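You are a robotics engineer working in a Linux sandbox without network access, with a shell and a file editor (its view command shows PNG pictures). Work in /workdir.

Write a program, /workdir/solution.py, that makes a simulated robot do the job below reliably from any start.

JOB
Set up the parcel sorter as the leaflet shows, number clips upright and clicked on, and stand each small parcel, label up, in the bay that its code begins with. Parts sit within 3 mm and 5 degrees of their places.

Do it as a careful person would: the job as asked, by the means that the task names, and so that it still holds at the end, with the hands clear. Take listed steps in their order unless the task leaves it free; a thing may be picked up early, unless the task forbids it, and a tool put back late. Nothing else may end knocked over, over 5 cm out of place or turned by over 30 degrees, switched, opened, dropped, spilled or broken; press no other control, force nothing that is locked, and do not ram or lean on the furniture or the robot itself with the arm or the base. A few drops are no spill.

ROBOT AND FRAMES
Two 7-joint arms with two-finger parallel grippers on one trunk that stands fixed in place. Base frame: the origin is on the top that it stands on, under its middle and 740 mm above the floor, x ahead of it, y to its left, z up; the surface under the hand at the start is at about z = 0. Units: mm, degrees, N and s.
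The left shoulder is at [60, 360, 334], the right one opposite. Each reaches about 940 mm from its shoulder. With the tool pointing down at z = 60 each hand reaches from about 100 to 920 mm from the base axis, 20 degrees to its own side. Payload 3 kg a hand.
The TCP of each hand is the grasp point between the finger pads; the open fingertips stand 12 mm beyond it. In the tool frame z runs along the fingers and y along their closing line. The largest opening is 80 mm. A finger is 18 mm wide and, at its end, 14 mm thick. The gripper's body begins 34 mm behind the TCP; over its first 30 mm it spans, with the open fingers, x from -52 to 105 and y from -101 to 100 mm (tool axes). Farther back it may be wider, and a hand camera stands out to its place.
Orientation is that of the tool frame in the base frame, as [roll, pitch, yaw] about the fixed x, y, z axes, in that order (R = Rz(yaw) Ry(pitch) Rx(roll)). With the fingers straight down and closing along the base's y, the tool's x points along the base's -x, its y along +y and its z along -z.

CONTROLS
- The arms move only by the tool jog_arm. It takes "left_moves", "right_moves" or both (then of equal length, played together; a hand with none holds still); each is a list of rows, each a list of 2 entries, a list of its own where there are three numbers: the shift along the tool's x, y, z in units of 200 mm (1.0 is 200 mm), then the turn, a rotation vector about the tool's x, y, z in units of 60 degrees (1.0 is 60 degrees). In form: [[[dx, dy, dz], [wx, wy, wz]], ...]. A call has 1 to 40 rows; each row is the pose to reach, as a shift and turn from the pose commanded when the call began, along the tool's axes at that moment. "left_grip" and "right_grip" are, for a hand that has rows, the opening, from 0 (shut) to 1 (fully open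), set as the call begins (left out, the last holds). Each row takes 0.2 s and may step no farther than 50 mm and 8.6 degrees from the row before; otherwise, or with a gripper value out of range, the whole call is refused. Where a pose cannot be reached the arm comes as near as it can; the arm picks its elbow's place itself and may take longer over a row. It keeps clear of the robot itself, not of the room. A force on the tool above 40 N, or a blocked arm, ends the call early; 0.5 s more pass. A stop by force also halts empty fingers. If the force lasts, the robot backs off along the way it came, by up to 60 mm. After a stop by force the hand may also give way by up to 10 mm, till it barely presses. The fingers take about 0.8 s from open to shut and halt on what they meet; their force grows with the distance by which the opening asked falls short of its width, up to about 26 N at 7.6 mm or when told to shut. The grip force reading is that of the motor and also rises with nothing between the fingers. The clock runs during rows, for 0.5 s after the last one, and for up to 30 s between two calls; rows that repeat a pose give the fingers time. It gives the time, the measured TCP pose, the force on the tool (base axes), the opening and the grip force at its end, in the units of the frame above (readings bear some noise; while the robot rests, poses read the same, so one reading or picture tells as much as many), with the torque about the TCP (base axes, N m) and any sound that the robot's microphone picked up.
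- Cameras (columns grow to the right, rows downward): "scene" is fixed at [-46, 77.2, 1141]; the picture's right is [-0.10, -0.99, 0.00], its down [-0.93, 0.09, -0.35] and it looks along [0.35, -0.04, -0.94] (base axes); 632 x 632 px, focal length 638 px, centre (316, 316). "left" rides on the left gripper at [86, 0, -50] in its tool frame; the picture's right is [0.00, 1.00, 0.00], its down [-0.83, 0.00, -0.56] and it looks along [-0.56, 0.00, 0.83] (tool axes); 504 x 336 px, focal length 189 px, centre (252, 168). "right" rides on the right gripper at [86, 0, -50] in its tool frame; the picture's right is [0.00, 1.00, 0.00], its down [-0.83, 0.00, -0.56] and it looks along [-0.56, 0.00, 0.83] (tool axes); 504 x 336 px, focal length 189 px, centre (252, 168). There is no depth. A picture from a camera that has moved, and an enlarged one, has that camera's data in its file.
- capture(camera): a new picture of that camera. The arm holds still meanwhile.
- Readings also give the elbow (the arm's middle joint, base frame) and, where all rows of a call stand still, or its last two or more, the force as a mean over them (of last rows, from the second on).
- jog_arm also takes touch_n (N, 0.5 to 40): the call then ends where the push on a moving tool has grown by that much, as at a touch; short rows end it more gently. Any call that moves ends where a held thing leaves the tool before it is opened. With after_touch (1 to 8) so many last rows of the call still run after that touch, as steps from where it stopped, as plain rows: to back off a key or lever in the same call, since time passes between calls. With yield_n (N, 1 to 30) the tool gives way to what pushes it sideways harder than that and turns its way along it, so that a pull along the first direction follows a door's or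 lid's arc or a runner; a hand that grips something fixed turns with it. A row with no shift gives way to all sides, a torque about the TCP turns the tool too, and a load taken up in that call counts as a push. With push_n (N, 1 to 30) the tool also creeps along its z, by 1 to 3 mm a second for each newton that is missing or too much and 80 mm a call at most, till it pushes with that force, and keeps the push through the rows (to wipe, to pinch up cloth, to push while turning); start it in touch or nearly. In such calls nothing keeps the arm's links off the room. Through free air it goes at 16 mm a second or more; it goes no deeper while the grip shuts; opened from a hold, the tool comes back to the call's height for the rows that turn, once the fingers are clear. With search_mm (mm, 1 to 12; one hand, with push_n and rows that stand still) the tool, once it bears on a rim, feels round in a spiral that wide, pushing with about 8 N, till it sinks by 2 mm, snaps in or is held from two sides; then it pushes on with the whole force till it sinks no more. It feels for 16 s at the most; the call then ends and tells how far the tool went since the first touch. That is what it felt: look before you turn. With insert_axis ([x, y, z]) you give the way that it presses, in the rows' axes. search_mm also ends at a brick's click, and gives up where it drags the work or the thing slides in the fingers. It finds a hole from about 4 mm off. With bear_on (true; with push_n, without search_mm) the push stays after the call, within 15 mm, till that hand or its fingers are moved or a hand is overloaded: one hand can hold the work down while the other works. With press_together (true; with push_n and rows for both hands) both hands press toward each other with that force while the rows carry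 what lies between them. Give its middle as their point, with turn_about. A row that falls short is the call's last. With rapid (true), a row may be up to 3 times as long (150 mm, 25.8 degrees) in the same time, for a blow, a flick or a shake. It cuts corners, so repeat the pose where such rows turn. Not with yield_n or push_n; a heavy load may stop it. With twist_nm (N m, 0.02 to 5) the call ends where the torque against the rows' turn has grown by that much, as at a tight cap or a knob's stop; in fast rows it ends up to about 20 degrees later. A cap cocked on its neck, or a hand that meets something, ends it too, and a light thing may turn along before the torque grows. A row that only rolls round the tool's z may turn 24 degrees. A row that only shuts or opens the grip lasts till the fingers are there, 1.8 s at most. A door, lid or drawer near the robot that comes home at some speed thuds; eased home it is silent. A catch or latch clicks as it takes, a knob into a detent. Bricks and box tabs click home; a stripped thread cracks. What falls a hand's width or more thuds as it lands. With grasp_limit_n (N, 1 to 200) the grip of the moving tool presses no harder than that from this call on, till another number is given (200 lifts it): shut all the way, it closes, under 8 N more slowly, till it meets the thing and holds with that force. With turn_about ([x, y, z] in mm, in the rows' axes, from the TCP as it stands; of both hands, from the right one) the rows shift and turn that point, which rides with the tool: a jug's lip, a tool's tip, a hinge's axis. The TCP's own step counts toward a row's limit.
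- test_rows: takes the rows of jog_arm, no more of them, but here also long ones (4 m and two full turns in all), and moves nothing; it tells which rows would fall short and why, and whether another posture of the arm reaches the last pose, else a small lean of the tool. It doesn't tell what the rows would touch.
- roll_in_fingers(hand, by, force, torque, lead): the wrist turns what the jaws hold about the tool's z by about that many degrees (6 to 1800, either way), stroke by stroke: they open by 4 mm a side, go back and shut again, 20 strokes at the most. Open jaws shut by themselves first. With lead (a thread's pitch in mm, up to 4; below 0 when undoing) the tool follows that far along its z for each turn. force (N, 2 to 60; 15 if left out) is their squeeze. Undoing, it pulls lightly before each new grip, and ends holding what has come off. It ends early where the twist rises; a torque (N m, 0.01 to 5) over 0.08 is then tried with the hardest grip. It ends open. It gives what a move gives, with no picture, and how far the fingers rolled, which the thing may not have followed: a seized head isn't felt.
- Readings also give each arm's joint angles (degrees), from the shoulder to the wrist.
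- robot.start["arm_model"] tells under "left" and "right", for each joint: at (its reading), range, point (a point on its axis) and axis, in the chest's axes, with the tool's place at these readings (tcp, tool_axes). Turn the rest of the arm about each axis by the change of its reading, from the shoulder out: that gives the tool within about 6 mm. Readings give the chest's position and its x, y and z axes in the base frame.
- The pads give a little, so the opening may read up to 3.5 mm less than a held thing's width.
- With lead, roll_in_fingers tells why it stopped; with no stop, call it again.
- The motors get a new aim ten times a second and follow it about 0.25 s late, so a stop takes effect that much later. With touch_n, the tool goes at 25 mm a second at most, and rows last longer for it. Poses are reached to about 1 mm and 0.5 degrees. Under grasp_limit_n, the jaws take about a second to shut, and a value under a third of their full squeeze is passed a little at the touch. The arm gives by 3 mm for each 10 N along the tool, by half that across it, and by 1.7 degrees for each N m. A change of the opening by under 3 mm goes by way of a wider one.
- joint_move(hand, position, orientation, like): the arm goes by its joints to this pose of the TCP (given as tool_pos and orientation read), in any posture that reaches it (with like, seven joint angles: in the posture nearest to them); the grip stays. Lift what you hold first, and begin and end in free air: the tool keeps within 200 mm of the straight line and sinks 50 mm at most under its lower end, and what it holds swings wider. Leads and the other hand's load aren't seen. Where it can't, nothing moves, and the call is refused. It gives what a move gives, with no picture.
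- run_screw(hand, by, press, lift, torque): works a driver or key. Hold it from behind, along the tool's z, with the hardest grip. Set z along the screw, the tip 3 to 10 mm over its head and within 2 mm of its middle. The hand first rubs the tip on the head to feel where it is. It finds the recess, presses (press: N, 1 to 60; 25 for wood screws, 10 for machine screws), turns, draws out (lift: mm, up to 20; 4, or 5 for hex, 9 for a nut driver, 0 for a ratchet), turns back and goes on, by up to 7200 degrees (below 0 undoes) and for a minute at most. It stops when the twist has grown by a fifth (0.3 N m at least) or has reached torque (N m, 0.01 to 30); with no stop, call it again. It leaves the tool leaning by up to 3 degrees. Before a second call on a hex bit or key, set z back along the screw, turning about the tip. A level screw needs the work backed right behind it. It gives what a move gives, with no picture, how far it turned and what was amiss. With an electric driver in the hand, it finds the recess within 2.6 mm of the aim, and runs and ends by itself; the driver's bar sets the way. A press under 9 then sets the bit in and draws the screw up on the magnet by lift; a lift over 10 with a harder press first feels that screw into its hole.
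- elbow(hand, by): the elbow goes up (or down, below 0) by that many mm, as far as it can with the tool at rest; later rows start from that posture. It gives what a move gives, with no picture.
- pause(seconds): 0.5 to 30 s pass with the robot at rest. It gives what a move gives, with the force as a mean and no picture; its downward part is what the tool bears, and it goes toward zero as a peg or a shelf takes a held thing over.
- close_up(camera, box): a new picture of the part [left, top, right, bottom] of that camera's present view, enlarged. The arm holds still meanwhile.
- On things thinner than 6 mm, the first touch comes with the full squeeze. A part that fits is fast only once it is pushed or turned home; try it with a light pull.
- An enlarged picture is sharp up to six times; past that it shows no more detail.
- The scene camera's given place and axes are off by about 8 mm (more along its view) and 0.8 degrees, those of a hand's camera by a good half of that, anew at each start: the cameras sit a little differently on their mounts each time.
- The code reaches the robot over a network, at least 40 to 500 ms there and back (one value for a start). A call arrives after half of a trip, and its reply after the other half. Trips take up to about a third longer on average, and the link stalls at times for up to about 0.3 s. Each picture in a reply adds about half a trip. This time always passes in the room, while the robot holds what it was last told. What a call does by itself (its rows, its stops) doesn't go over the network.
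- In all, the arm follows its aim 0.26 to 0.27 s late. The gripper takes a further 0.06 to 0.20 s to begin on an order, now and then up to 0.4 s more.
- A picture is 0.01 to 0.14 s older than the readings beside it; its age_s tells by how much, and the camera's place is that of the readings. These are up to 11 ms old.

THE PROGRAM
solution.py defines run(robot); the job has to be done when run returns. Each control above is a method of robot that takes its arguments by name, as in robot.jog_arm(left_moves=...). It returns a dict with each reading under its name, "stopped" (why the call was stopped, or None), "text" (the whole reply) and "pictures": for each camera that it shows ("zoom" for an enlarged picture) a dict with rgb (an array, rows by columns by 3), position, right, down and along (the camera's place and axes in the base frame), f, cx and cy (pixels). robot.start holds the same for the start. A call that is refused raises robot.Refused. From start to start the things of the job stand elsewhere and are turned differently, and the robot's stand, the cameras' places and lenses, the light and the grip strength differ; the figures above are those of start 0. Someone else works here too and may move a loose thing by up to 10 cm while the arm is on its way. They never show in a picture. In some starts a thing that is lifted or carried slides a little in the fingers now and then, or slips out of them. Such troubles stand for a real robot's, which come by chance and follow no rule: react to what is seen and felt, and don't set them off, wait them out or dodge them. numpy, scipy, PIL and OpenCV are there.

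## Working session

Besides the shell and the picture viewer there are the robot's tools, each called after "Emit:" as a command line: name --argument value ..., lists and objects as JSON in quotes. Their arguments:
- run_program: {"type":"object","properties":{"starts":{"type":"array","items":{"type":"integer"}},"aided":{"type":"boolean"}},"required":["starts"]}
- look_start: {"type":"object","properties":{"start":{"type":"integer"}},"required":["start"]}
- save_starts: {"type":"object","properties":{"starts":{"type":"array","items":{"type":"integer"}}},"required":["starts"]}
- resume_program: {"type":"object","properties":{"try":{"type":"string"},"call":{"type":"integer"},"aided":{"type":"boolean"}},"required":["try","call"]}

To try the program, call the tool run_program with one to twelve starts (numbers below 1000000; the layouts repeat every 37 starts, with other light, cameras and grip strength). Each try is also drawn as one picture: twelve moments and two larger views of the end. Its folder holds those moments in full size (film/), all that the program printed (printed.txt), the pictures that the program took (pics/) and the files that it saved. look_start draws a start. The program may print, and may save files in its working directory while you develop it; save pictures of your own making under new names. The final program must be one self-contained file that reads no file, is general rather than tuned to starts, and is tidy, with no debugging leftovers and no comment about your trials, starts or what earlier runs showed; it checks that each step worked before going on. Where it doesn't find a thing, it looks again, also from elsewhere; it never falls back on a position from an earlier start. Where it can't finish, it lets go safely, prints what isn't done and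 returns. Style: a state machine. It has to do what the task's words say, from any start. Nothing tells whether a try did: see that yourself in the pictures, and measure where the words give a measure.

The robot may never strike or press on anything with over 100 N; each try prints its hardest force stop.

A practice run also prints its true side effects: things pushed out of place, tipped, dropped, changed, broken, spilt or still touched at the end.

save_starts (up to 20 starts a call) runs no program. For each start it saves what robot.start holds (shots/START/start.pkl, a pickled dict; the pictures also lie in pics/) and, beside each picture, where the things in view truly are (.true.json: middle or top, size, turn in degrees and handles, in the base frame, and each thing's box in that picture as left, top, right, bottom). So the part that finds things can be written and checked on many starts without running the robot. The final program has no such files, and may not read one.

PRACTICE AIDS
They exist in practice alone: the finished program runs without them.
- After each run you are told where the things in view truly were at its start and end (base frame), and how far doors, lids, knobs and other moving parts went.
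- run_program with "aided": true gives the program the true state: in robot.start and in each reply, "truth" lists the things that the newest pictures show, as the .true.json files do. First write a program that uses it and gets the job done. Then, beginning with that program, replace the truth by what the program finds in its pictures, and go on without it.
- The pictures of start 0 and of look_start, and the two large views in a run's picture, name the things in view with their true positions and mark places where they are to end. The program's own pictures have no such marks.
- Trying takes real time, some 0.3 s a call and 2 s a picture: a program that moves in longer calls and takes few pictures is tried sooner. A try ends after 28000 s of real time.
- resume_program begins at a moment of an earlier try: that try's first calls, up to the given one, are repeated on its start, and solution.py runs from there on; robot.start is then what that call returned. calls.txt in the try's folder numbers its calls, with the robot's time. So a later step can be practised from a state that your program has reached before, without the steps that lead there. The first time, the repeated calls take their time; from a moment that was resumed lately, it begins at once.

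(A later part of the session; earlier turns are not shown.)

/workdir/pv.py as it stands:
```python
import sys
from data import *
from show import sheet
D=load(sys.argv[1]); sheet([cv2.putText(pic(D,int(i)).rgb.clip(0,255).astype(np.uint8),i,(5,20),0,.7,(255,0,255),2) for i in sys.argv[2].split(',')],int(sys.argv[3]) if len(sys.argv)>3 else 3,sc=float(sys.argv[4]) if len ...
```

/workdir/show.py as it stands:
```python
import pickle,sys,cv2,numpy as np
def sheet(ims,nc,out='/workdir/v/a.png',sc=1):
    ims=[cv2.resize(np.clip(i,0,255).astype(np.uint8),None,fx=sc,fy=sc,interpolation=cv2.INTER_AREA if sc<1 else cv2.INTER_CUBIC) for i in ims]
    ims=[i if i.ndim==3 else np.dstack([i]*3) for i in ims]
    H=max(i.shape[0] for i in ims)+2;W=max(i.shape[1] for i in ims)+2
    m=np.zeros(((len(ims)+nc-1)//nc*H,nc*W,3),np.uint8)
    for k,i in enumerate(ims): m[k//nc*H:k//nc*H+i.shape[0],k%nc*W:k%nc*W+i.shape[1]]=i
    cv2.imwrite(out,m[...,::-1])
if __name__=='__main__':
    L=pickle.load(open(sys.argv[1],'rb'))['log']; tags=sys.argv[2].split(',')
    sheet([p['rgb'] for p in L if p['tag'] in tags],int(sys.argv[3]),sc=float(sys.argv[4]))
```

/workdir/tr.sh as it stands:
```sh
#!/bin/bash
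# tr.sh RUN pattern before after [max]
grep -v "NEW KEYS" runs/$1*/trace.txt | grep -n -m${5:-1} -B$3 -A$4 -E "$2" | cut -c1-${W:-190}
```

Emit:
run_program --starts '[204,214,201]' --aided true

```text
start 204: the program ran to its end; ended at 2365 s after 1584 calls; force stops 0; side effects: none; picture: runs/044_start204/film.png
truly, at the start (base frame, mm): short divider middle [296.0, 402.0, 22.0], turned 0.0 degrees; short divider middle [296.0, 364.0, 22.0], turned 0.0 degrees; short divider middle [296.0, 326.0, 22.0], turned 0.0 degrees; short divider middle [296.0, 288.0, 22.0], turned 0.0 degrees; long divider middle [466.0, 55.0, 22.0], turned -90.0 degrees; small parcel middle [368.0, -307.0, 31.0], turned 170.0 degrees; small parcel middle [520.0, -395.0, 36.0], turned 17.0 degrees; small parcel middle [107.0, -155.0, 28.0], turned 175.0 degrees; small parcel middle [385.0, -206.0, 34.0], turned -178.0 degrees; small parcel middle [526.0, -257.0, 29.0], turned 79.0 degrees; small parcel middle [190.0, -278.0, 38.0], turned 168.0 degrees; number clip middle [123.0, 97.0, 10.0], turned -45.0 degrees; number clip middle [430.0, 324.0, 10.0], turned -85.0 degrees; number clip middle [424.0, -29.0, 10.0], turned 84.0 degrees; number clip middle [462.0, 265.0, 10.0], turned -126.0 degrees; number clip middle [488.0, 333.0, 10.0], turned -40.0 degrees
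truly, at the end (base frame, mm): short divider middle [311.0, -103.0, 24.0], turned 180.0 degrees; short divider middle [312.0, 2.0, 24.0], turned 0.0 degrees; short divider middle [311.0, 108.0, 24.0], turned 0.0 degrees; short divider middle [311.0, 212.0, 24.0], turned 0.0 degrees; long divider middle [312.0, 55.0, 24.0], turned -90.0 degrees; small parcel middle [347.0, 159.0, 37.0], turned -90.0 degrees; small parcel middle [347.0, 55.0, 42.0], turned -90.0 degrees; small parcel middle [346.0, -50.0, 34.0], turned -90.0 degrees; small parcel middle [276.0, 161.0, 40.0], turned -90.0 degrees; small parcel middle [274.0, 55.0, 35.0], turned -90.0 degrees; small parcel middle [275.0, -50.0, 44.0], turned -90.0 degrees; number clip middle [388.0, 188.0, 52.0], turned -90.0 degrees; number clip middle [388.0, 83.0, 52.0], turned -90.0 degrees; number clip middle [461.0, -140.0, 9.0], turned 0.0 degrees; number clip middle [234.0, 188.0, 52.0], turned -90.0 degrees; number clip middle [234.0, 83.0, 52.0], turned -90.0 degrees
Setback: short divider 3 slipped out of the fingers.
Setback: clip 3 DROPPED.
Setback: there is no way to move clip 3.
Setback: there is no way to move clip 3.
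Setback: there is no way to move clip 3.
Setback: parcel 1 slipped out of the fingers.
solution.py:2234: UserWarning: Gimbal lock detected. Setting third angle to zero since it is not possible to uniquely determine all angles.
  say(n,*[show(x) for x in a],'->',show(r),'cpu%.1f'%(time.process_time()-t))
Setback: parcel 1 does not go into its place.
Setback: parcel 1 does not go into its place.
solution.py:2094: UserWarning: Gimbal lock detected. Setting third angle to zero since it is not possible to uniquely determine all angles.
  self.skills.put(self.transfer.put, self.transfer.goal, self.transfer.final)
Setback: parcel 4 DROPPED.
Setback: parcel 6 DROPPED.
Not done: clip 3.
calls 1584 pics 306 t 2364.8

start 214: the program ran to its end; ended at 3696 s after 2479 calls; force stops 0; side effects: none; picture: runs/044_start214/film.png
truly, at the start (base frame, mm): short divider middle [296.0, 402.0, 22.0], turned 0.0 degrees; short divider middle [296.0, 364.0, 22.0], turned 0.0 degrees; short divider middle [296.0, 326.0, 22.0], turned 0.0 degrees; short divider middle [296.0, 288.0, 22.0], turned 0.0 degrees; long divider middle [466.0, 55.0, 22.0], turned -90.0 degrees; small parcel middle [415.0, -451.0, 31.0], turned -137.0 degrees; small parcel middle [426.0, -307.0, 36.0], turned 76.0 degrees; small parcel middle [168.0, -119.0, 28.0], turned -85.0 degrees; small parcel middle [521.0, -285.0, 34.0], turned -57.0 degrees; small parcel middle [389.0, -189.0, 29.0], turned -79.0 degrees; small parcel middle [240.0, -257.0, 38.0], turned 111.0 degrees; number clip middle [114.0, 204.0, 10.0], turned 150.0 degrees; number clip middle [405.0, 261.0, 10.0], turned -27.0 degrees; number clip middle [408.0, 390.0, 10.0], turned -15.0 degrees; number clip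 middle [453.0, 317.0, 10.0], turned 1.0 degrees; number clip middle [547.0, 326.0, 10.0], turned -100.0 degrees
truly, at the end (base frame, mm): short divider middle [310.0, -103.0, 24.0], turned 0.0 degrees; short divider middle [311.0, 3.0, 24.0], turned 0.0 degrees; short divider middle [311.0, 107.0, 24.0], turned 0.0 degrees; short divider middle [311.0, 212.0, 24.0], turned 0.0 degrees; long divider middle [311.0, 55.0, 24.0], turned -90.0 degrees; small parcel middle [346.0, 160.0, 37.0], turned -90.0 degrees; small parcel middle [354.0, 52.0, 42.0], turned -91.0 degrees; small parcel middle [347.0, -50.0, 34.0], turned -90.0 degrees; small parcel middle [275.0, 160.0, 40.0], turned -90.0 degrees; small parcel middle [270.0, 56.0, 35.0], turned -93.0 degrees; small parcel middle [276.0, -50.0, 44.0], turned -90.0 degrees; number clip middle [388.0, 188.0, 52.0], turned -90.0 degrees; number clip middle [388.0, 83.0, 52.0], turned -90.0 degrees; number clip middle [446.0, -136.0, 9.0], turned 170.0 degrees; number clip middle [234.0, 188.0, 52.0], turned -90.0 degrees; number clip middle [234.0, 83.0, 52.0], turned -90.0 degrees
Setback: clip 3 DROPPED.
Setback: the fingers did not shut on clip 3.
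Setback: the fingers did not shut on clip 3.
Setback: there is no way to move clip 3.
Setback: clip 4 DROPPED.
Setback: there is no clear way for the left arm.
Setback: there is no clear way for the left arm.
Setback: clip 6 DROPPED.
Setback: there is no way to move clip 3.
Setback: parcel 3 DROPPED.
Setback: parcel 4 DROPPED.
solution.py:2234: UserWarning: Gimbal lock detected. Setting third angle to zero since it is not possible to uniquely determine all angles.
  say(n,*[show(x) for x in a],'->',show(r),'cpu%.1f'%(time.process_time()-t))
solution.py:2094: UserWarning: Gimbal lock detected. Setting third angle to zero since it is not possible to uniquely determine all angles.
  self.skills.put(self.transfer.put, self.transfer.goal, self.transfer.final)
Setback: parcel 6 DROPPED.
Setback: parcel 2 DROPPED.
Setback: parcel 2 is not to be seen.
Setback: parcel 2 is not to be seen.
Setback: parcel 5 is not to be seen.
Setback: parcel 5 is not to be seen.
Not done: clip 3.
Not done: parcel 2.
Not done: parcel 5.
calls 2479 pics 564 t 3695.7

start 201: the program ran to its end; ended at 2772 s after 1652 calls; force stops 0; side effects: sorter clip2 on the floor; sorter parcel5 was dropped, not set down; sorter parcel1 was dropped, not set down; sorter parcel2 was dropped, not set down; sorter parcel4 was dropped, not set down; picture: runs/044_start201/film.png
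truly, at the start (base frame, mm): short divider middle [296.0, 352.0, 22.0], turned 0.0 degrees; short divider middle [296.0, 314.0, 22.0], turned 0.0 degrees; short divider middle [296.0, 276.0, 22.0], turned 0.0 degrees; short divider middle [296.0, 238.0, 22.0], turned 0.0 degrees; long divider middle [466.0, 5.0, 22.0], turned -90.0 degrees; small parcel middle [423.0, -437.0, 31.0], turned -30.0 degrees; small parcel middle [540.0, -376.0, 36.0], turned -149.0 degrees; small parcel middle [137.0, -199.0, 28.0], turned 21.0 degrees; small parcel middle [465.0, -271.0, 34.0], turned 23.0 degrees; small parcel middle [359.0, -266.0, 29.0], turned -107.0 degrees; small parcel middle [216.0, -375.0, 38.0], turned 110.0 degrees; number clip middle [572.0, 412.0, 10.0], turned -174.0 degrees; number clip middle [440.0, 243.0, 10.0], turned 38.0 degrees; number clip middle [178.0, 10.0, 10.0], turned 134.0 degrees; number clip middle [587.0, 310.0, 10.0], turned 59.0 degrees; number clip middle [521.0, 364.0, 10.0], turned -155.0 degrees
truly, at the end (base frame, mm): short divider middle [312.0, -153.0, 24.0], turned 0.0 degrees; short divider middle [312.0, -47.0, 24.0], turned 0.0 degrees; short divider middle [312.0, 58.0, 24.0], turned 0.0 degrees; short divider middle [312.0, 163.0, 24.0], turned 0.0 degrees; long divider middle [311.0, 5.0, 24.0], turned -90.0 degrees; small parcel middle [347.0, 110.0, 37.0], turned -90.0 degrees; small parcel middle [348.0, 4.0, 42.0], turned -90.0 degrees; small parcel middle [350.0, -101.0, 34.0], turned -88.0 degrees; small parcel middle [275.0, 111.0, 40.0], turned -90.0 degrees; small parcel middle [275.0, 4.0, 35.0], turned -90.0 degrees; small parcel middle [276.0, -101.0, 44.0], turned -90.0 degrees; number clip middle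 [388.0, 138.0, 52.0], turned -90.0 degrees; number clip middle [388.0, 33.0, 52.0], turned -90.0 degrees; number clip middle [440.0, -100.0, 9.0], turned 90.0 degrees; number clip middle [234.0, 33.0, 52.0], turned -90.0 degrees; number clip middle [234.0, -72.0, 52.0], turned -90.0 degrees
Setback: short divider 2 slipped out of the fingers.
Setback: short divider 2 slipped out of the fingers.
Setback: clip 3 DROPPED.
Setback: clip 3 is not to be seen.
Setback: clip 3 is not to be seen.
Setback: clip 4 DROPPED.
solution.py:2234: UserWarning: Gimbal lock detected. Setting third angle to zero since it is not possible to uniquely determine all angles.
  say(n,*[show(x) for x in a],'->',show(r),'cpu%.1f'%(time.process_time()-t))
Setback: there is no way to move clip 4.
Setback: clip 2 slipped out of the fingers.
Setback: there is no way to move clip 4.
Setback: there is no way to move clip 4.
Setback: parcel 2 DROPPED.
Setback: parcel 3 DROPPED.
solution.py:2094: UserWarning: Gimbal lock detected. Setting third angle to zero since it is not possible to uniquely determine all angles.
  self.skills.put(self.transfer.put, self.transfer.goal, self.transfer.final)
Setback: parcel 5 DROPPED.
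Setback: parcel 6 DROPPED.
Setback: there is no way to move parcel 3.
Setback: there is no way to move parcel 3.
Setback: there is no way to move parcel 3.
Not done: clip 3.
Not done: clip 4.
Not done: parcel 3.
calls 1652 pics 387 t 2771.8
```

```bash
cd /workdir; for r in runs/04[134]* runs/03[1-9]*; do grep -B3 -H "SETBACK.*slipped" $r/trace.txt 2>/dev/null | grep -v "^--" | sed 's/runs.//; s/.trace.txt//; s/F \[.*M \[[^]]*\]//' | cut -c1-150; done
```

```text
041_start162-take T(clip 6 left grasp P[0. 0. 6.][180.   0.  90.] cost 2.5 pick 0.7 open 46 put 1.3 open 36 goal P[233.4  28.4  52. ][  0.    0.  -90.
041_start162-  #559 t926 joint l [435.3 546.  189.7] w 27.4     [-31  -8   5 152   1  36 -70]
041_start162-  #560 t928 joint l [455.7 290.1 189.6] w 0.1   stopped (left hand): the held thing left the tool; the commanded pose is now the measured
041_start162:put SETBACK clip 6 slipped out of the fingers
041_start162-  #788 joint_move REFUSED it found no way there; nothing moved right [-34. -45.  -1. 135.  -1.  59.   1.] [array([  40.,   46.,   44.,   
041_start162-  #789 joint_move REFUSED it found no way there; nothing moved right [-30. -45.  -1. 135.  -1.  54.   1.] [array([  40.,   46.,   44.,   
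041_start162-  #790 t1299 joint l [582.9 273.2 365.6] w 0.1   stopped (left hand): the held thing left the tool; the commanded pose is now the measure
041_start162:put SETBACK parcel 6 slipped out of the fingers
041_start163-  #319 t479 jog_a l [414.8 361.6 103. ] w 27.3     
041_start163-take T(clip 4 left grasp P[0.  0.  8.5][180.   0.  90.] cost 5.0 pick 1.6 open 46 put 2.6 open 36 goal P[233.4  88.5  52. ][  0.   0. -90
041_start163-  #320 t482 joint l [323.9 155.9 104.6] w 0.3   stopped (left hand): the held thing left the tool; the commanded pose is now the measured
041_start163:put SETBACK clip 4 slipped out of the fingers
041_start164-take T(clip 5 left grasp P[0. 0. 6.][180.   0. -90.] cost 2.3 pick 0.0 open 46 put 1.5 open 36 goal P[233.5  33.2  52. ][  0.    0.  -90.
041_start164-  #357 t655 joint l [522.8 363.1 190.1] w 27.5     [  1  -1  -2 144   0  37 -65]
041_start164-  #358 t657 joint l [444.  172.5 197.8] w 0.0   stopped (left hand): the held thing left the tool; the commanded pose is now the measured
041_start164:put SETBACK clip 5 slipped out of the fingers
041_start164-held_pose left P[ 0.   0.  29.3][180.   -0.1 180. ] -> P[ 0.3  0.3 28.5][-179.3    0.4  179.9] cpu0.1
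041_start164-    truth small parcel [360.0, -267.0, 29.0] -107.0 0 err [-0.2  0.3  0.8] TRUE slide [ 0.   0.6 -0. ] seen [ 0.5 -0.  -0.8 -0.7 -0.5 -0.
041_start164-  #695 t1309 jog_a l [ 358.9 -266.3  155.3] w 0.1   stopped in row 9 (left hand): the held thing left the tool; the commanded pose is now
041_start164:take SETBACK parcel 5 slipped out of the fingers
041_start165-  #346 t582 joint l [413.2 243.6 255.7] w 30.0     [  8  -3   6 133   8  85  11]
041_start165-  #347 t585 joint l [ 519.3 -279.8  256.1] w 30.0     [ 62  37 -13  84  48  40 108]
041_start165-  #348 t586 joint l [ 520.8 -281.2  130.4] w 0.0   stopped (left hand): the held thing left the tool; the commanded pose is now the measu
041_start165:put SETBACK clip 4 slipped out of the fingers
041_start165-  #367 t623 joint r [ 563.3 -371.1  252.4] w 27.4     [ -1  -2   0 133   0  49  97]
041_start165-  #368 t626 joint r [526.2   1.4 246.9] w 27.4     [ 22  14  17 114  -9  55   2]
041_start165-  #369 t629 joint r [315.6 239.6 248.3] w 0.0   stopped (right hand): the held thing left the tool; the commanded pose is now the measure
041_start165:put SETBACK clip 4 slipped out of the fingers
041_start165-take T(clip 4 right grasp P[0.  0.  8.5][180.   0.  90.] cost 4.5 pick 2.4 open 46 put 1.8 open 36 goal P[234.  287.7  52. ][  0.  -0. -9
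041_start165-  #406 t706 joint r [457.9  40.8 148.4] w 27.5     [ 42  18   3 124  -2  38 -78]
041_start165-  #407 t708 joint r [233.8 287.7 149.1] w 0.0   stopped (right hand): the held thing left the tool; the commanded pose is now the measure
041_start165:put SETBACK clip 4 slipped out of the fingers
041_start165-    truth small parcel [440.0, -180.0, 126.0] -90.0 0 err [-0.1  0.2  0.7] TRUE slide [-0.4 -0.2  0. ] seen [-0.3  0.  -0.5 -0.1 -0.2 -0.
041_start165-  #728 t1249 jog_a l [ 439.5 -172.6  146. ] w 50.9     
041_start165-  #729 t1252 jog_a l [ 438.8 -173.2  106.8] w 0.1  {'touch_n': 3} stopped in row 10 (left hand): the held thing left the tool; the comman
041_start165:put SETBACK parcel 5 slipped out of the fingers
041_start165-WINDING 3 [ 73. -22.  11. 166.   1.  70.  -6.] [ 72.  17.  -5. 119. -12.  77. -17.] cpu0.4
041_start165-  #772 t1330 joint r [ 242.2 -150.6  208.1] w 49.5     [ 62 -30  -8 166 -18  58   0]
041_start165-  #773 t1332 joint r [275.6  50.2 173.7] w 0.0   stopped (right hand): the held thing left the tool; the commanded pose is now the measur
041_start165:put SETBACK parcel 6 slipped out of the fingers
043_start208-  #482 pic65 close_up
043_start208-held_pose right P[-6.2  0.  27.2][180.   -0.1   0. ] -> P[-5.1 -0.4 26.9][179.8   0.4  -0.1] cpu0.0
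043_start208-  #483 t628 jog_a r [ 383.2 -242.6  121.8] w 0.0   stopped in row 8 (right hand): the held thing left the tool; the commanded pose is now
043_start208:take SETBACK parcel 1 slipped out of the fingers
044_start201-  #96 t147 jog_a r [296.1 275.8  34.2] w 4.4  {'right_grip': 0.0}   
044_start201-held_pose right P[ 0.3  0.  12.2][180.    0.1 180. ] -> P[ 0.3  0.  12.2][180.    0.1 180. ] cpu0.0
044_start201-  #97 t149 jog_a r [295.9 276.2  93.5] w 0.1   stopped in row 7 (right hand): the held thing left the tool; the commanded pose is now the
044_start201:take SETBACK short divider 2 slipped out of the fingers
044_start201-  #112 t169 jog_a r [295.9 276.3  34.3] w 4.9  {'right_grip': 0.0}   
044_start201-held_pose right P[ 0.1  0.  12.3][180.    0.1 180. ] -> P[ 0.1  0.  12.3][180.    0.1 180. ] cpu0.0
044_start201-  #113 t172 jog_a r [295.4 276.1  99.9] w 0.1   stopped in row 7 (right hand): the held thing left the tool; the commanded pose is now th
044_start201:take SETBACK short divider 2 slipped out of the fingers
044_start201-take T(clip 2 left grasp P[0.  0.  8.5][180.   0. 180.] cost 3.0 pick 2.4 open 35 put 0.0 open 25 goal P[388.2  33.   52. ][  0.   0. -90
044_start201-  #1167 t1920 joint l [438.8 242.4 147.6] w 16.7     [ 11  -5   6 157   1  28  54]
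044_start201-  #1168 t1923 joint l [406.3  70.3 148.2] w 0.1   stopped (left hand): the held thing left the tool; the commanded pose is now the measur
044_start201:put SETBACK clip 2 slipped out of the fingers
044_start204-  #176 t228 jog_a r [295.4 364.7  33.6] w 4.7  {'right_grip': 0.0}   
044_start204-held_pose right P[-0.5  0.  11.6][180.    0.2 180. ] -> P[-0.5  0.  11.6][180.    0.2 180. ] cpu0.0
044_start204-  #177 t230 jog_a r [296.2 364.9  89.9] w 0.0   stopped in row 7 (right hand): the held thing left the tool; the commanded pose is now th
044_start204:take SETBACK short divider 3 slipped out of the fingers
044_start204-take T(parcel 1 left grasp P[ 6.  0. 27.][180.   0. 180.] cost 2.6 pick 0.6 open 71 put 1.4 open 61 goal P[346.3 160.2  36.8][  0.   0. -
044_start204-  #1048 t1480 joint r [ 213.1 -626.2  490.9] w 79.6     [-60 -45   0 135   0  90   0]
044_start204-  #1049 t1482 joint l [423.3 -44.9 183.7] w 0.0   stopped (left hand): the held thing left the tool; the commanded pose is now the measur
044_start204:put SETBACK parcel 1 slipped out of the fingers
031_start151-held_pose right P[-0.1  0.  24. ][180.  -0.   0.] -> P[-0.  -0.5 23.7][179.9   0.1   0. ] cpu0.1
031_start151-    truth small parcel [350.0, -85.0, 34.0] -167.0 0 err [-0.2  0.2  0.3] TRUE slide [-0.1 -0.8 -0. ] seen [ 0.1 -0.6 -0.3 -0.1  0.1  0. 
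031_start151-  #583 t1056 jog_a r [349.6 -84.6 156.6] w 0.2   stopped in row 9 (right hand): the held thing left the tool; the commanded pose is now t
031_start151:take SETBACK parcel 4 slipped out of the fingers
031_start152-held_pose left P[ 7.   0.  26.7][180.   -0.2 180. ] -> P[ 6.8 -0.4 26.6][ 179.1    0.3 -179.4] cpu0.1
031_start152-    truth small parcel [176.0, -206.0, 28.0] 89.0 0 err [ 0.2 -0.  -0.4] TRUE slide [-0.2 -0.1 -0.5] seen [ 0.  -0.  -0.2  0.9 -0.5  0.6]
031_start152-  #538 t757 jog_a l [ 175.6 -200.3  153.2] w 0.0   stopped in row 9 (left hand): the held thing left the tool; the commanded pose is now 
031_start152:take SETBACK parcel 3 slipped out of the fingers
031_start152-held_pose left P[-7.   0.  26.6][180.   -0.1   0. ] -> P[-5.5  0.  25.9][179.8   0.6   0.3] cpu0.0
031_start152-    truth small parcel [155.0, -207.0, 28.0] 88.0 0 err [-0.4  2.2  0.2] TRUE slide [-0.7  0.5 -0.5] seen [ 1.1 -0.  -0.7 -0.2  0.7  0.3]
031_start152-  #556 t794 jog_a l [ 154.1 -200.4  126. ] w 0.0   stopped in row 8 (left hand): the held thing left the tool; the commanded pose is now 
031_start152:take SETBACK parcel 3 slipped out of the fingers
```

```bash
cd /workdir && grep -v "^  #" runs/044_start214/trace.txt | grep -A45 "parcel 2 DROPPED" | tail -n +2 | cut -c1-200 | head -60; echo; grep -v "^  #" runs/044_start214/trace.txt | grep -A22 -m1 "clip 3 DROPPED" | cut -c1-200
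```

```text
PRINT Setback: parcel 2 DROPPED.
measure  -> None cpu0.0
examine parcel 2  -> None cpu11.8
examine parcel 2  -> None cpu0.3
WINDING 4 [ 46. -20.   7. 139.  -4.  81. -17.] [121. -18.  22. 150.  -8.  63. -35.] cpu1.0
WINDING 3 [118. -19.  24. 151.  -7.  63. -36.] [146. -30.   0. 165. -11.  48. 109.] cpu0.0
WINDING 4 [ 105.    2.   38.  134.  -10.   66. -196.] [129. -32.   3. 164.   5.  55.  23.] cpu0.0
WINDING 3 [126. -32.   6. 164.   7.  55.  21.] [  96.    3.   47.  134.  -11.   66. -195.] cpu0.0
examine parcel 2  -> None cpu1.6
WINDING 6 [ 103.    2.   40.  134.  -11.   66. -195.] [ 41.   3. -28. 116. -17.  74. -51.] cpu4.2
WINDING 4 [ 69. -57.  -0. 164.   6.  94.  18.] [103. -18.  40. 152. -15.  40. -87.] cpu0.1
WINDING 3 [103. -18.  40. 152. -15.  40. -87.] [ 149.   24.  -18.  104.    6.   77. -187.] cpu0.0
WINDING 3 [ 143.   23.  -12.  104.    4.   77. -185.] [136. -17.   7. 155. -10.  39.  75.] cpu0.0
examine parcel 2  -> None cpu0.7
WINDING 5 [132. -17.  11. 155.  -8.  39.  73.] [ 28. -13.   1. 137.  26.  56.  85.] cpu2.7
find_again parcel 2 -> None cpu22.7
PRINT Setback: parcel 2 is not to be seen.
examine parcel 2  -> None cpu12.1
examine parcel 2  -> None cpu0.4
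examine parcel 2  -> None cpu0.4
examine parcel 2  -> None cpu9.9
find_again parcel 2 -> None cpu24.2
PRINT Setback: parcel 2 is not to be seen.
confirm right clip 1 -> True cpu0.0
    truth number clip [388.0, 188.0, 52.0] -90.0 0 err [ 0.4  0.4 -0. ] off place [ 0.1 -0.2  0. ]
confirm right clip 2 -> True cpu0.0
    truth number clip [388.0, 83.0, 52.0] -90.0 0 err [0.5 0.3 0. ] off place [ 0.1 -0.2  0. ]
confirm right clip 4 -> True cpu0.0
    truth number clip [234.0, 188.0, 52.0] -90.0 0 err [ 0.4  0.3 -0. ] off place [0.1 0.2 0. ]
confirm right clip 5 -> True cpu0.0
    truth number clip [234.0, 83.0, 52.0] -90.0 0 err [ 0.5  0.3 -0. ] off place [0.1 0.2 0. ]
confirm right clip 6 -> True cpu0.0
    truth small parcel [276.0, -50.0, 44.0] -90.0 0 err [-41.5  28.3   8. ] off place [28.1 42.2 -8. ]
confirm right parcel 1 -> True cpu0.0
    truth small parcel [348.0, 160.0, 37.0] -90.0 0 err [ 1.   1.1 -0.2] off place [0.1 1.5 0.2]
confirm right parcel 3 -> True cpu0.0
    truth small parcel [347.0, -50.0, 34.0] -90.0 0 err [ 0.5  0.3 -0.7] off place [0.1 0.5 0.7]
confirm right parcel 4 -> True cpu0.0
    truth small parcel [276.0, 160.0, 40.0] -90.0 0 err [ 0.3  0.2 -0.2] off place [0.1 0.5 0.2]
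confirm right parcel 5 -> False cpu0.0
    truth small parcel [270.0, 56.0, 35.0] -93.0 0 err [ 5.1  0.  -0.2] off place [-0.9 -5.5  0.2]
confirm right parcel 6 -> True cpu0.0
    truth small parcel [276.0, -50.0, 44.0] -90.0 0 err [ 0.2  0.6 -0.2] off place [0.1 0.5 0.2]
confirm right parcel 5 -> False cpu0.0
    truth small parcel [270.0, 56.0, 35.0] -93.0 0 err [ 5.1  0.  -0.2] off place [-0.9 -5.5  0.2]
confirm right parcel 5 -> False cpu0.0

put SETBACK clip 3 DROPPED
PRINT Setback: clip 3 DROPPED.
confirm left clip 4 -> True cpu0.0
    truth number clip [453.0, 317.0, 10.0] 1.0 0 err [-0.3 -0.3 -0. ] off place [-128.8  219.2  -42. ]
measure  -> None cpu0.1
examine clip 3  -> None cpu6.1
find_again clip 3 -> None cpu6.2
plan clip 3 -> T(clip 3 left grasp P[ -0.  -10.5  -0. ][-90.  -55.9  -0. ] cost 22.5 pick 4.0 open 52 put 1.4 open 42 goal P[460.  160.    8.5][-90.   0. 135.]) cpu0.4
confirm left clip 3 -> True cpu0.0
    truth number clip [472.0, 158.0, 9.0] 138.0 90 err [ 0.1  0.  -0.5] off place [-179.8   83.8  -43. ]
take SETBACK the fingers did not shut on clip 3
PRINT Setback: the fingers did not shut on clip 3.
confirm left clip 3 -> True cpu0.0
    truth number clip [472.0, 158.0, 9.0] 138.0 90 err [ 0.4 -0.1 -0.5] off place [-179.8   83.8  -43. ]
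confirm left clip 4 -> True cpu0.0
    truth number clip [453.0, 317.0, 10.0] 1.0 0 err [-0.7 -0.1 -0. ] off place [-128.8  219.2  -42. ]
confirm left clip 5 -> True cpu0.0
    truth number clip [547.0, 326.0, 10.0] -100.0 0 err [-0.3  0.4 -0. ] off place [-242.8  313.2  -42. ]
measure  -> None cpu0.1
plan clip 3 -> T(clip 3 right grasp P[ -0.  -10.5  -0. ][-90.  -57.1  -0. ] cost 22.2 pick 4.4 open 52 put 0.8 open 42 goal P[460.  160.    8.5][-90.   0. 135.]) cpu0.4
confirm right clip 3 -> True cpu0.0
    truth number clip [472.0, 158.0, 9.0] 138.0 90 err [ 0.4  0.4 -0.5] off place [-179.8   83.8  -43. ]
take SETBACK the fingers did not shut on clip 3
```

```bash
cd /workdir && W=200 ./tr.sh 044_start214 "fingers did not shut on clip 3" 6 0 1; W=200 ./tr.sh 044_start214 "SETBACK parcel 2 DROPPED" 0 30 1 | grep pic; grep -v "^  #" runs/044_start214/trace.txt | grep -E "clip 3" | cut -c1-220 | sed -n 9,40p; echo;  grep -v "^  #" runs/044_start204/trace.txt | grep -E "parcel 1" | grep -v confirm | cut -c1-220
```

```text
485-confirm left clip 3 -> True cpu0.0
486-    truth number clip [472.0, 158.0, 9.0] 138.0 90 err [ 0.1  0.  -0.5] off place [-179.8   83.8  -43. ]
487-  #393 t528 jog_a l [472.  158.  102.7] w 52.4 F [-0.4 -0.1 -0.7] M [-1  2 -2] {'left_grip': 0.655}   
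488-  #394 t532 jog_a l [472.5 158.   21.5] w 52.4 F [ 0.4 -0.4 -0.2] M [-3 -1  2] {'touch_n': 5}   
489-  #395 t533 jog_a l [472.1 158.2  18.9] w 52.4 F [ 0.6  0.4 -0.1] M [-3 -2  1] {'touch_n': 5}   
490-  #396 t534 jog_a l [472.  158.2  18.7] w 33.2 F [0.  0.6 0.1] M [ 2 -2  0] {'left_grip': 0.0}   
491:take SETBACK the fingers did not shut on clip 3
2911-  #2069 pic396 capture
2913-  #2071 pic397 close_up
2914-  #2072 pic398 close_up
2916-  #2074 pic399 close_up
2917-  #2075 pic400 close_up
2922-  #2080 pic401 close_up
2924-  #2082 pic402 close_up
2925-  #2083 pic403 close_up
2927-  #2085 pic404 close_up
2928-  #2086 pic405 close_up
2931-  #2088 pic406 capture
2936-  #2093 pic407 close_up
plan clip 3 -> T(clip 3 left grasp P[ -0.  -10.5  -0. ][-90.  -55.9  -0. ] cost 22.5 pick 4.0 open 52 put 1.4 open 42 goal P[460.  160.    8.5][-90.   0. 135.]) cpu0.4
confirm left clip 3 -> True cpu0.0
take SETBACK the fingers did not shut on clip 3
PRINT Setback: the fingers did not shut on clip 3.
confirm left clip 3 -> True cpu0.0
plan clip 3 -> T(clip 3 right grasp P[ -0.  -10.5  -0. ][-90.  -57.1  -0. ] cost 22.2 pick 4.4 open 52 put 0.8 open 42 goal P[460.  160.    8.5][-90.   0. 135.]) cpu0.4
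confirm right clip 3 -> True cpu0.0
take SETBACK the fingers did not shut on clip 3
PRINT Setback: the fingers did not shut on clip 3.
confirm left clip 3 -> True cpu0.0
plan clip 3 -> T(clip 3 left grasp P[ -0.  -10.5  -0. ][-82.4 -26.1 -16.8] cost 23.7 pick 5.3 open 49 put 1.3 open 39 goal P[460.  160.    8.5][-90.   0. 135.]) cpu0.5
confirm left clip 3 -> True cpu0.0
take T(clip 3 left grasp P[ -0.  -10.5  -0. ][-82.4 -26.1 -16.8] cost 23.7 pick 5.3 open 49 put 1.3 open 39 goal P[460.  160.    8.5][-90.   0. 135.]) -> None cpu0.1
confirm left clip 3 -> True cpu0.0
plan clip 3 -> T(clip 3 left grasp P[  0.  -10.5   0. ][-90.   0. -15.] cost 19.8 pick 2.3 open 38 put 0.3 open 28 goal P[460.  -80.    8.5][-90.   0. 180.]) cpu0.5
confirm left clip 3 -> True cpu0.0
take T(clip 3 left grasp P[  0.  -10.5   0. ][-90.   0. -15.] cost 19.8 pick 2.3 open 38 put 0.3 open 28 goal P[460.  -80.    8.5][-90.   0. 180.]) -> None cpu0.1
confirm left clip 3 -> True cpu0.0
plan clip 3 -> T(clip 3 left grasp P[ 0. -7.  0.][-90.   0. -15.] cost 18.9 pick 1.6 open 38 put 0.3 open 28 goal P[ 460.  -100.     8.5][-90.   0. 180.]) cpu0.6
confirm left clip 3 -> True cpu0.0
take T(clip 3 left grasp P[ 0. -7.  0.][-90.   0. -15.] cost 18.9 pick 1.6 open 38 put 0.3 open 28 goal P[ 460.  -100.     8.5][-90.   0. 180.]) -> None cpu0.1
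confirm left clip 3 -> True cpu0.0
plan clip 3 -> T(clip 3 left grasp P[ 0. -7.  0.][-90.   0. -15.] cost 18.8 pick 1.6 open 38 put 0.3 open 28 goal P[ 460.  -100.     8.5][-90.   0. 180.]) cpu0.5
confirm left clip 3 -> True cpu0.0
take T(clip 3 left grasp P[ 0. -7.  0.][-90.   0. -15.] cost 18.8 pick 1.6 open 38 put 0.3 open 28 goal P[ 460.  -100.     8.5][-90.   0. 180.]) -> None cpu0.1
confirm left clip 3 -> True cpu0.0
plan clip 3 -> T(clip 3 left grasp P[ 0. -7.  0.][-90.   0. -15.] cost 18.9 pick 1.6 open 38 put 0.3 open 28 goal P[ 460.  -100.     8.5][-90.   0. 180.]) cpu0.6
confirm left clip 3 -> True cpu0.0
take T(clip 3 left grasp P[ 0. -7.  0.][-90.   0. -15.] cost 18.9 pick 1.6 open 38 put 0.3 open 28 goal P[ 460.  -100.     8.5][-90.   0. 180.]) -> None cpu0.1
confirm left clip 3 -> True cpu0.0
plan clip 3 -> T(clip 3 left grasp P[ 0. -7.  0.][-90.   0. -15.] cost 18.8 pick 1.6 open 38 put 0.3 open 28 goal P[ 460.  -100.     8.5][-90.   0. 180.]) cpu0.5
confirm left clip 3 -> True cpu0.0

    short divider 1 [296. 288.  22.  -0.]; short divider 2 [296. 326.  22.  -0.]; short divider 3 [296. 364.  22.  -0.]; short divider 4 [296. 402.  22.  -0.]; long divider [466.  55.  22.  90.]; clip 1 [124.  97.  10. -
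plan parcel 1 -> T(parcel 1 left grasp P[ 6.  0. 27.][180.   0. 180.] cost 2.6 pick 0.6 open 71 put 1.4 open 61 goal P[346.3 160.2  36.8][  0.   0. -90.]) cpu0.1
take T(parcel 1 left grasp P[ 6.  0. 27.][180.   0. 180.] cost 2.6 pick 0.6 open 71 put 1.4 open 61 goal P[346.3 160.2  36.8][  0.   0. -90.]) -> None cpu0.1
put SETBACK parcel 1 slipped out of the fingers
PRINT Setback: parcel 1 slipped out of the fingers.
examine parcel 1  -> None cpu11.4
find_again parcel 1 -> None cpu11.5
plan parcel 1 -> T(parcel 1 left grasp P[ 0.  16.5  0. ][ -90.    0. -145.] cost 12.8 pick 4.7 open 80 put 1.0 open 70 goal P[520.  400.   44.5][-0. 90.  0.]) cpu0.8
take T(parcel 1 left grasp P[ 0.  16.5  0. ][ -90.    0. -145.] cost 12.8 pick 4.7 open 80 put 1.0 open 70 goal P[520.  400.   44.5][-0. 90.  0.]) -> None cpu0.1
put SETBACK parcel 1 does not go into its place
PRINT Setback: parcel 1 does not go into its place.
put SETBACK parcel 1 does not go into its place
PRINT Setback: parcel 1 does not go into its place.
examine parcel 1  -> None cpu12.4
find_again parcel 1 -> None cpu12.5
plan parcel 1 -> T(parcel 1 right grasp P[ 0.  16.5  0. ][ -90.    0. -145.] cost 12.5 pick 4.3 open 74 put 0.1 open 70 goal P[ 440.  -620.    44.5][135.  90.   0.]) cpu1.0
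take T(parcel 1 right grasp P[ 0.  16.5  0. ][ -90.    0. -145.] cost 12.5 pick 4.3 open 74 put 0.1 open 70 goal P[ 440.  -620.    44.5][135.  90.   0.]) -> None cpu0.1
plan parcel 1 -> T(parcel 1 right grasp P[-34.5   0.    0. ][180. -55.   0.] cost 10.5 pick 5.1 open 71 put 0.1 open 61 goal P[ 440. -620.   31.][  0.   0. 135.]) cpu0.2
take T(parcel 1 right grasp P[-34.5   0.    0. ][180. -55.   0.] cost 10.5 pick 5.1 open 71 put 0.1 open 61 goal P[ 440. -620.   31.][  0.   0. 135.]) -> None cpu0.1
plan parcel 1 -> T(parcel 1 right grasp P[ 0.  0. 21.][180.   0.   0.] cost 2.5 pick 0.1 open 71 put 1.9 open 61 goal P[346.3 160.2  36.8][  0.   0. -90.]) cpu0.0
take T(parcel 1 right grasp P[ 0.  0. 21.][180.   0.   0.] cost 2.5 pick 0.1 open 71 put 1.9 open 61 goal P[346.3 160.2  36.8][  0.   0. -90.]) -> None cpu0.1
```

```bash
cd /workdir && W=170 ./tr.sh 044_start204 "^take T\(parcel 1 left grasp P\[ 0.  16.5" 12 22 1; grep -v "^  #" runs/044_start214/trace.txt | grep -E "^plan clip 3" | cut -c1-220 | tail -4; for r in 204 201; do grep -E "^plan clip [34]" runs/044_start$r/trace.txt | cut -c1-190| uniq | head -8; done; python pv.py 044_start214 398,400,401,403,405 3 0.8
```

```text
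1485-  #1071 t1522 joint l [ 399.5 -179.5  141.1] w 79.9 F [ 0.1 -0.9 -0.9] M [0 0 1]    [  46   42    6   84   22   78 -140]
1486-  #1072 pic186 close_up
1487-confirm left parcel 1 -> True cpu0.0
1488-    truth small parcel [399.0, -180.0, 27.0] 178.0 90 err [-0.5  0.2 -0.5] off place [340.2  52.9  -9.8]
1489-  #1073 t1523 jog_a l [ 398.4 -179.5  141. ] w 79.9 F [-1.3  0.5  0. ] M [ 0  0 -2] {'left_grip': 1.0}   
1490-  #1074 t1528 jog_a l [ 398.2 -179.    46.3] w 79.9 F [-1.2  0.   0.7] M [ 1  4 -3] {'touch_n': 5}   
1491-  #1075 t1528 jog_a l [ 397.8 -179.3   42.8] w 79.9 F [-0.7  0.5  0.4] M [ 0  0 -1] {'touch_n': 5}   
1492-  #1076 t1530 jog_a l [ 397.8 -179.3   42.8] w 61.9 F [0.3 0.5 0.1] M [-1 -1 -4] {'left_grip': 0.0}   
1493-  #1077 pic187 close_up
1494-held_pose left P[ 9.9  0.  12.9][ -90.   -34.9 -180. ] -> P[ 9.8 -0.  12.7][ -89.   -34.9 -179.5] cpu0.0
1495-    truth small parcel [399.0, -179.0, 27.0] 178.0 90 err [-0.5 -0.3 -0.2] TRUE slide [ 0.1 -0.4 -0.7] seen [-0.2 -0.4 -0.2 -0.9  0.   1.1]
1496-  #1078 t1533 jog_a l [ 398.5 -178.9  142.4] w 61.9 F [-0.2 -0.5 -0.3] M [0 2 3]    
1497:take T(parcel 1 left grasp P[ 0.  16.5  0. ][ -90.    0. -145.] cost 12.8 pick 4.7 open 80 put 1.0 open 70 goal P[520.  400.   44.5][-0. 90.  0.]) -> None cpu0.1
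1498-  #1079 t1536 joint l [333.4   7.9 398.8] w 61.8 F [ 0.3 -0.1 -1. ] M [ 1  1 -1]    [  51  -20    1  130    0   70 -118]
1499-  #1080 t1541 joint l [469.9 537.2 398. ] w 61.9 F [-0.9 -0.2 -1.2] M [-2 -1 -2]    [-22 -20  -1 130   0  70  82]
1500-  #1081 t1544 joint l [519.7 416.5 142.5] w 61.8 F [ 1.5 -0.2 -1.1] M [-1 -1 -3]    [-36  19  13 130  49  69  33]
1501-  #1082 pic188 close_up
1502-held_pose left P[ 9.8 -0.  12.7][ -89.   -34.9 -179.5] -> P[10.7  0.7 12.1][-88.8 -34.9 178.9] cpu0.0
1503-    truth small parcel [520.0, 400.0, 144.0] 75.0 90 err [-1.1  0.5  0.3] TRUE slide [ 0.8 -0.3 -0.3] seen [ 0.9  1.  -0.7 -0.1 -0.  -1.6]
1504-  #1083 t1545 jog_a l [519.8 416.4 142.3] w 61.9 F [-0.3 -0.6 -1.3] M [ 1  3 -2]    
1505-  #1084 t1548 jog_a l [520.2 415.2  84.9] w 61.8 F [0.4 1.2 0.6] M [3 0 3] {'touch_n': 3} stopped in row 14 (left hand): the force on the tool changed by as much as 
1506-  #1085 t1549 jog_a l [520.4 416.2  84.9] w 61.8 F [-2.5 -0.5  9.1] M [-27   8  -5]    
1507-  #1086 t1550 jog_a l [520.2 415.2  90.9] w 61.8 F [-0.3 -0.2 -0.6] M [ 2 -1  1]    
1508-  #1087 pic189 close_up
1509-held_pose left P[ 9.8 -0.  12.7][ -89.   -34.9 -179.5] -> P[ 9.8 -0.  12.7][ -89.   -34.9 -179.5] cpu0.0
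1510-    truth small parcel [520.0, 406.0, 57.0] 90.0 90 err [ 0.2 -6.8 34.5] TRUE slide [-32.3   0.1  14.1] seen [ 0. -0. -0. -0.  0.  0.]
1511-  #1088 t1551 jog_a l [520.2 415.3  90.9] w 61.8 F [-0.7  0.6 -1.5] M [-2 -2  0]    
1512-  #1089 t1552 jog_a l [520.7 415.   85. ] w 61.8 F [-0.6 -0.2 -0.4] M [ 2 -1  0] {'touch_n': 3} stopped in row 3 (left hand): the force on the tool changed by as muc
1513-  #1090 t1554 jog_a l [521.6 416.2  83.8] w 61.8 F [-1.8 -0.4  5. ] M [-12   3  -1]    
1514-  #1091 t1555 jog_a l [521.3 416.   91.4] w 61.8 F [ 0.4 -0.5 -0.9] M [6 1 1]    
1515-  #1092 pic190 close_up
1516-held_pose left P[ 9.8 -0.  12.7][ -89.   -34.9 -179.5] -> P[ 9.8 -0.  12.7][ -89.   -34.9 -179.5] cpu0.0
1517-    truth small parcel [521.0, 406.0, 58.0] 90.0 90 err [ 0.4 -6.  34.1] TRUE slide [-31.5   0.3  14.4] seen [ 0. -0. -0. -0.  0.  0.]
1518-  #1093 t1556 jog_a l [521.2 417.2  92.4] w 61.8 F [ 0.  -0.7 -0.4] M [-1 -1  1]    
1519-  #1094 t1557 jog_a l [520.9 417.2  84. ] w 61.8 F [ 0.   0.4 -0.3] M [ 3 -4  0] {'touch_n': 3} stopped in row 4 (left hand): the force on the tool changed by as muc
plan clip 3 -> T(clip 3 left grasp P[ 0. -7.  0.][-90.   0. -15.] cost 18.8 pick 1.6 open 38 put 0.3 open 28 goal P[ 460.  -100.     8.5][-90.   0. 180.]) cpu0.5
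plan clip 3 -> T(clip 3 left grasp P[ 0. -7.  0.][-90.   0. -15.] cost 18.8 pick 1.6 open 38 put 0.3 open 28 goal P[ 460.  -100.     8.5][-90.   0. 180.]) cpu0.6
plan clip 3 -> T(clip 3 left grasp P[ 0. -7.  0.][-90.   0. -15.] cost 18.8 pick 1.6 open 38 put 0.3 open 28 goal P[ 460.  -100.     8.5][-90.   0. 180.]) cpu0.5
plan clip 3 -> T(clip 3 left grasp P[  0.  -10.5   0. ][180. -75.  90.] cost 15.5 pick 6.7 open 46 put 0.5 open 36 goal P[520.  380.   12.9][-30.   0. 135.]) cpu0.2
plan clip 3 -> T(clip 3 left grasp P[ 0.  0. 12.][180.   0.  90.] cost 3.5 pick 2.6 open 46 put 0.0 open 36 goal P[387.9 -21.8  52. ][  0.   0. -90.]) cpu0.1
plan clip 3 -> T(parcel 4 right grasp P[ 0.  0. 24.][180. -15.   0.] cost 7.4 pick 1.6 open 72 put 0.7 open 62 goal P[ 360. -460.   34.][  0.   0. 180.]) cpu2.5
plan clip 3 -> T(clip 3 right grasp P[  0.  -10.5   0. ][  90.    27.1 -180. ] cost 22.4 pick 4.0 open 48 put 1.3 open 38 goal P[ 460.  -140.     8.5][-90.   0. -45.]) cpu0.4
plan clip 3 -> T(clip 3 right grasp P[-5. -7.  0.][ 90.   0. 180.] cost 22.7 pick 2.8 open 38 put 2.8 open 28 goal P[ 460.  -140.     8.5][-90.   0.   0.]) cpu0.5
plan clip 3 -> T(clip 3 right grasp P[ -0.  -10.5   0. ][ 90.   0. 180.] cost 22.2 pick 3.0 open 38 put 2.0 open 28 goal P[ 460.  -140.     8.5][-90.   0.   0.]) cpu0.6
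plan clip 3 -> T(clip 3 right grasp P[ -0.  -10.5   0. ][ 90.   0. 180.] cost 22.1 pick 3.0 open 38 put 2.0 open 28 goal P[ 460.  -140.     8.5][-90.   0.   0.]) cpu0.6
plan clip 3 -> T(clip 3 right grasp P[ -0.  -10.5   0. ][ 90.   0. 180.] cost 22.2 pick 3.0 open 38 put 2.0 open 28 goal P[ 460.  -140.     8.5][-90.   0.   0.]) cpu0.6
plan clip 3 -> T(clip 3 right grasp P[ -0.  -10.5   0. ][ 90.   0. 180.] cost 22.1 pick 3.0 open 38 put 2.0 open 28 goal P[ 460.  -140.     8.5][-90.   0.   0.]) cpu0.6
plan clip 3 -> T(clip 3 left grasp P[ 0.  0. 12.][180.   0.  90.] cost 8.9 pick 8.0 open 46 put 0.0 open 36 goal P[388.3 -72.   52. ][  0.   0. -90.]) cpu0.2
plan clip 4 -> T(clip 4 left grasp P[ 0.  0. 12.][180. -45. 180.] cost 11.2 pick 9.0 open 35 put 1.6 open 25 goal P[233.7 137.9  52. ][  0.   0. -90.]) cpu1.4
plan clip 4 -> T(clip 4 right grasp P[ 0. -7.  0.][-90. -90.   0.] cost 7.8 pick 1.0 open 46 put 0.2 open 36 goal P[ 440.  -100.     8.5][-90.   0.  90.]) cpu0.6
plan clip 4 -> T(clip 4 right grasp P[ 0. -7.  0.][-90. -90.   0.] cost 6.7 pick 0.5 open 46 put 0.2 open 36 goal P[ 440.  -100.     8.5][-90.   0.  90.]) cpu0.6
plan clip 4 -> T(clip 4 right grasp P[ 0. -7.  0.][-90. -90.   0.] cost 6.7 pick 0.5 open 46 put 0.2 open 36 goal P[ 440.  -100.     8.5][-90.   0.  90.]) cpu0.5
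plan clip 4 -> T(clip 4 right grasp P[ 0. -7.  0.][-90. -90.   0.] cost 6.7 pick 0.5 open 46 put 0.2 open 36 goal P[ 440.  -100.     8.5][-90.   0.  90.]) cpu0.6
plan clip 4 -> T(clip 4 right grasp P[ 0. -7.  0.][-90. -90.   0.] cost 6.7 pick 0.5 open 46 put 0.2 open 36 goal P[ 440.  -100.     8.5][-90.   0.  90.]) cpu0.5
plan clip 4 -> T(clip 4 right grasp P[ 0. -7.  0.][-90. -90.   0.] cost 6.7 pick 0.5 open 46 put 0.2 open 36 goal P[ 440.  -100.     8.5][-90.   0.  90.]) cpu0.6
```

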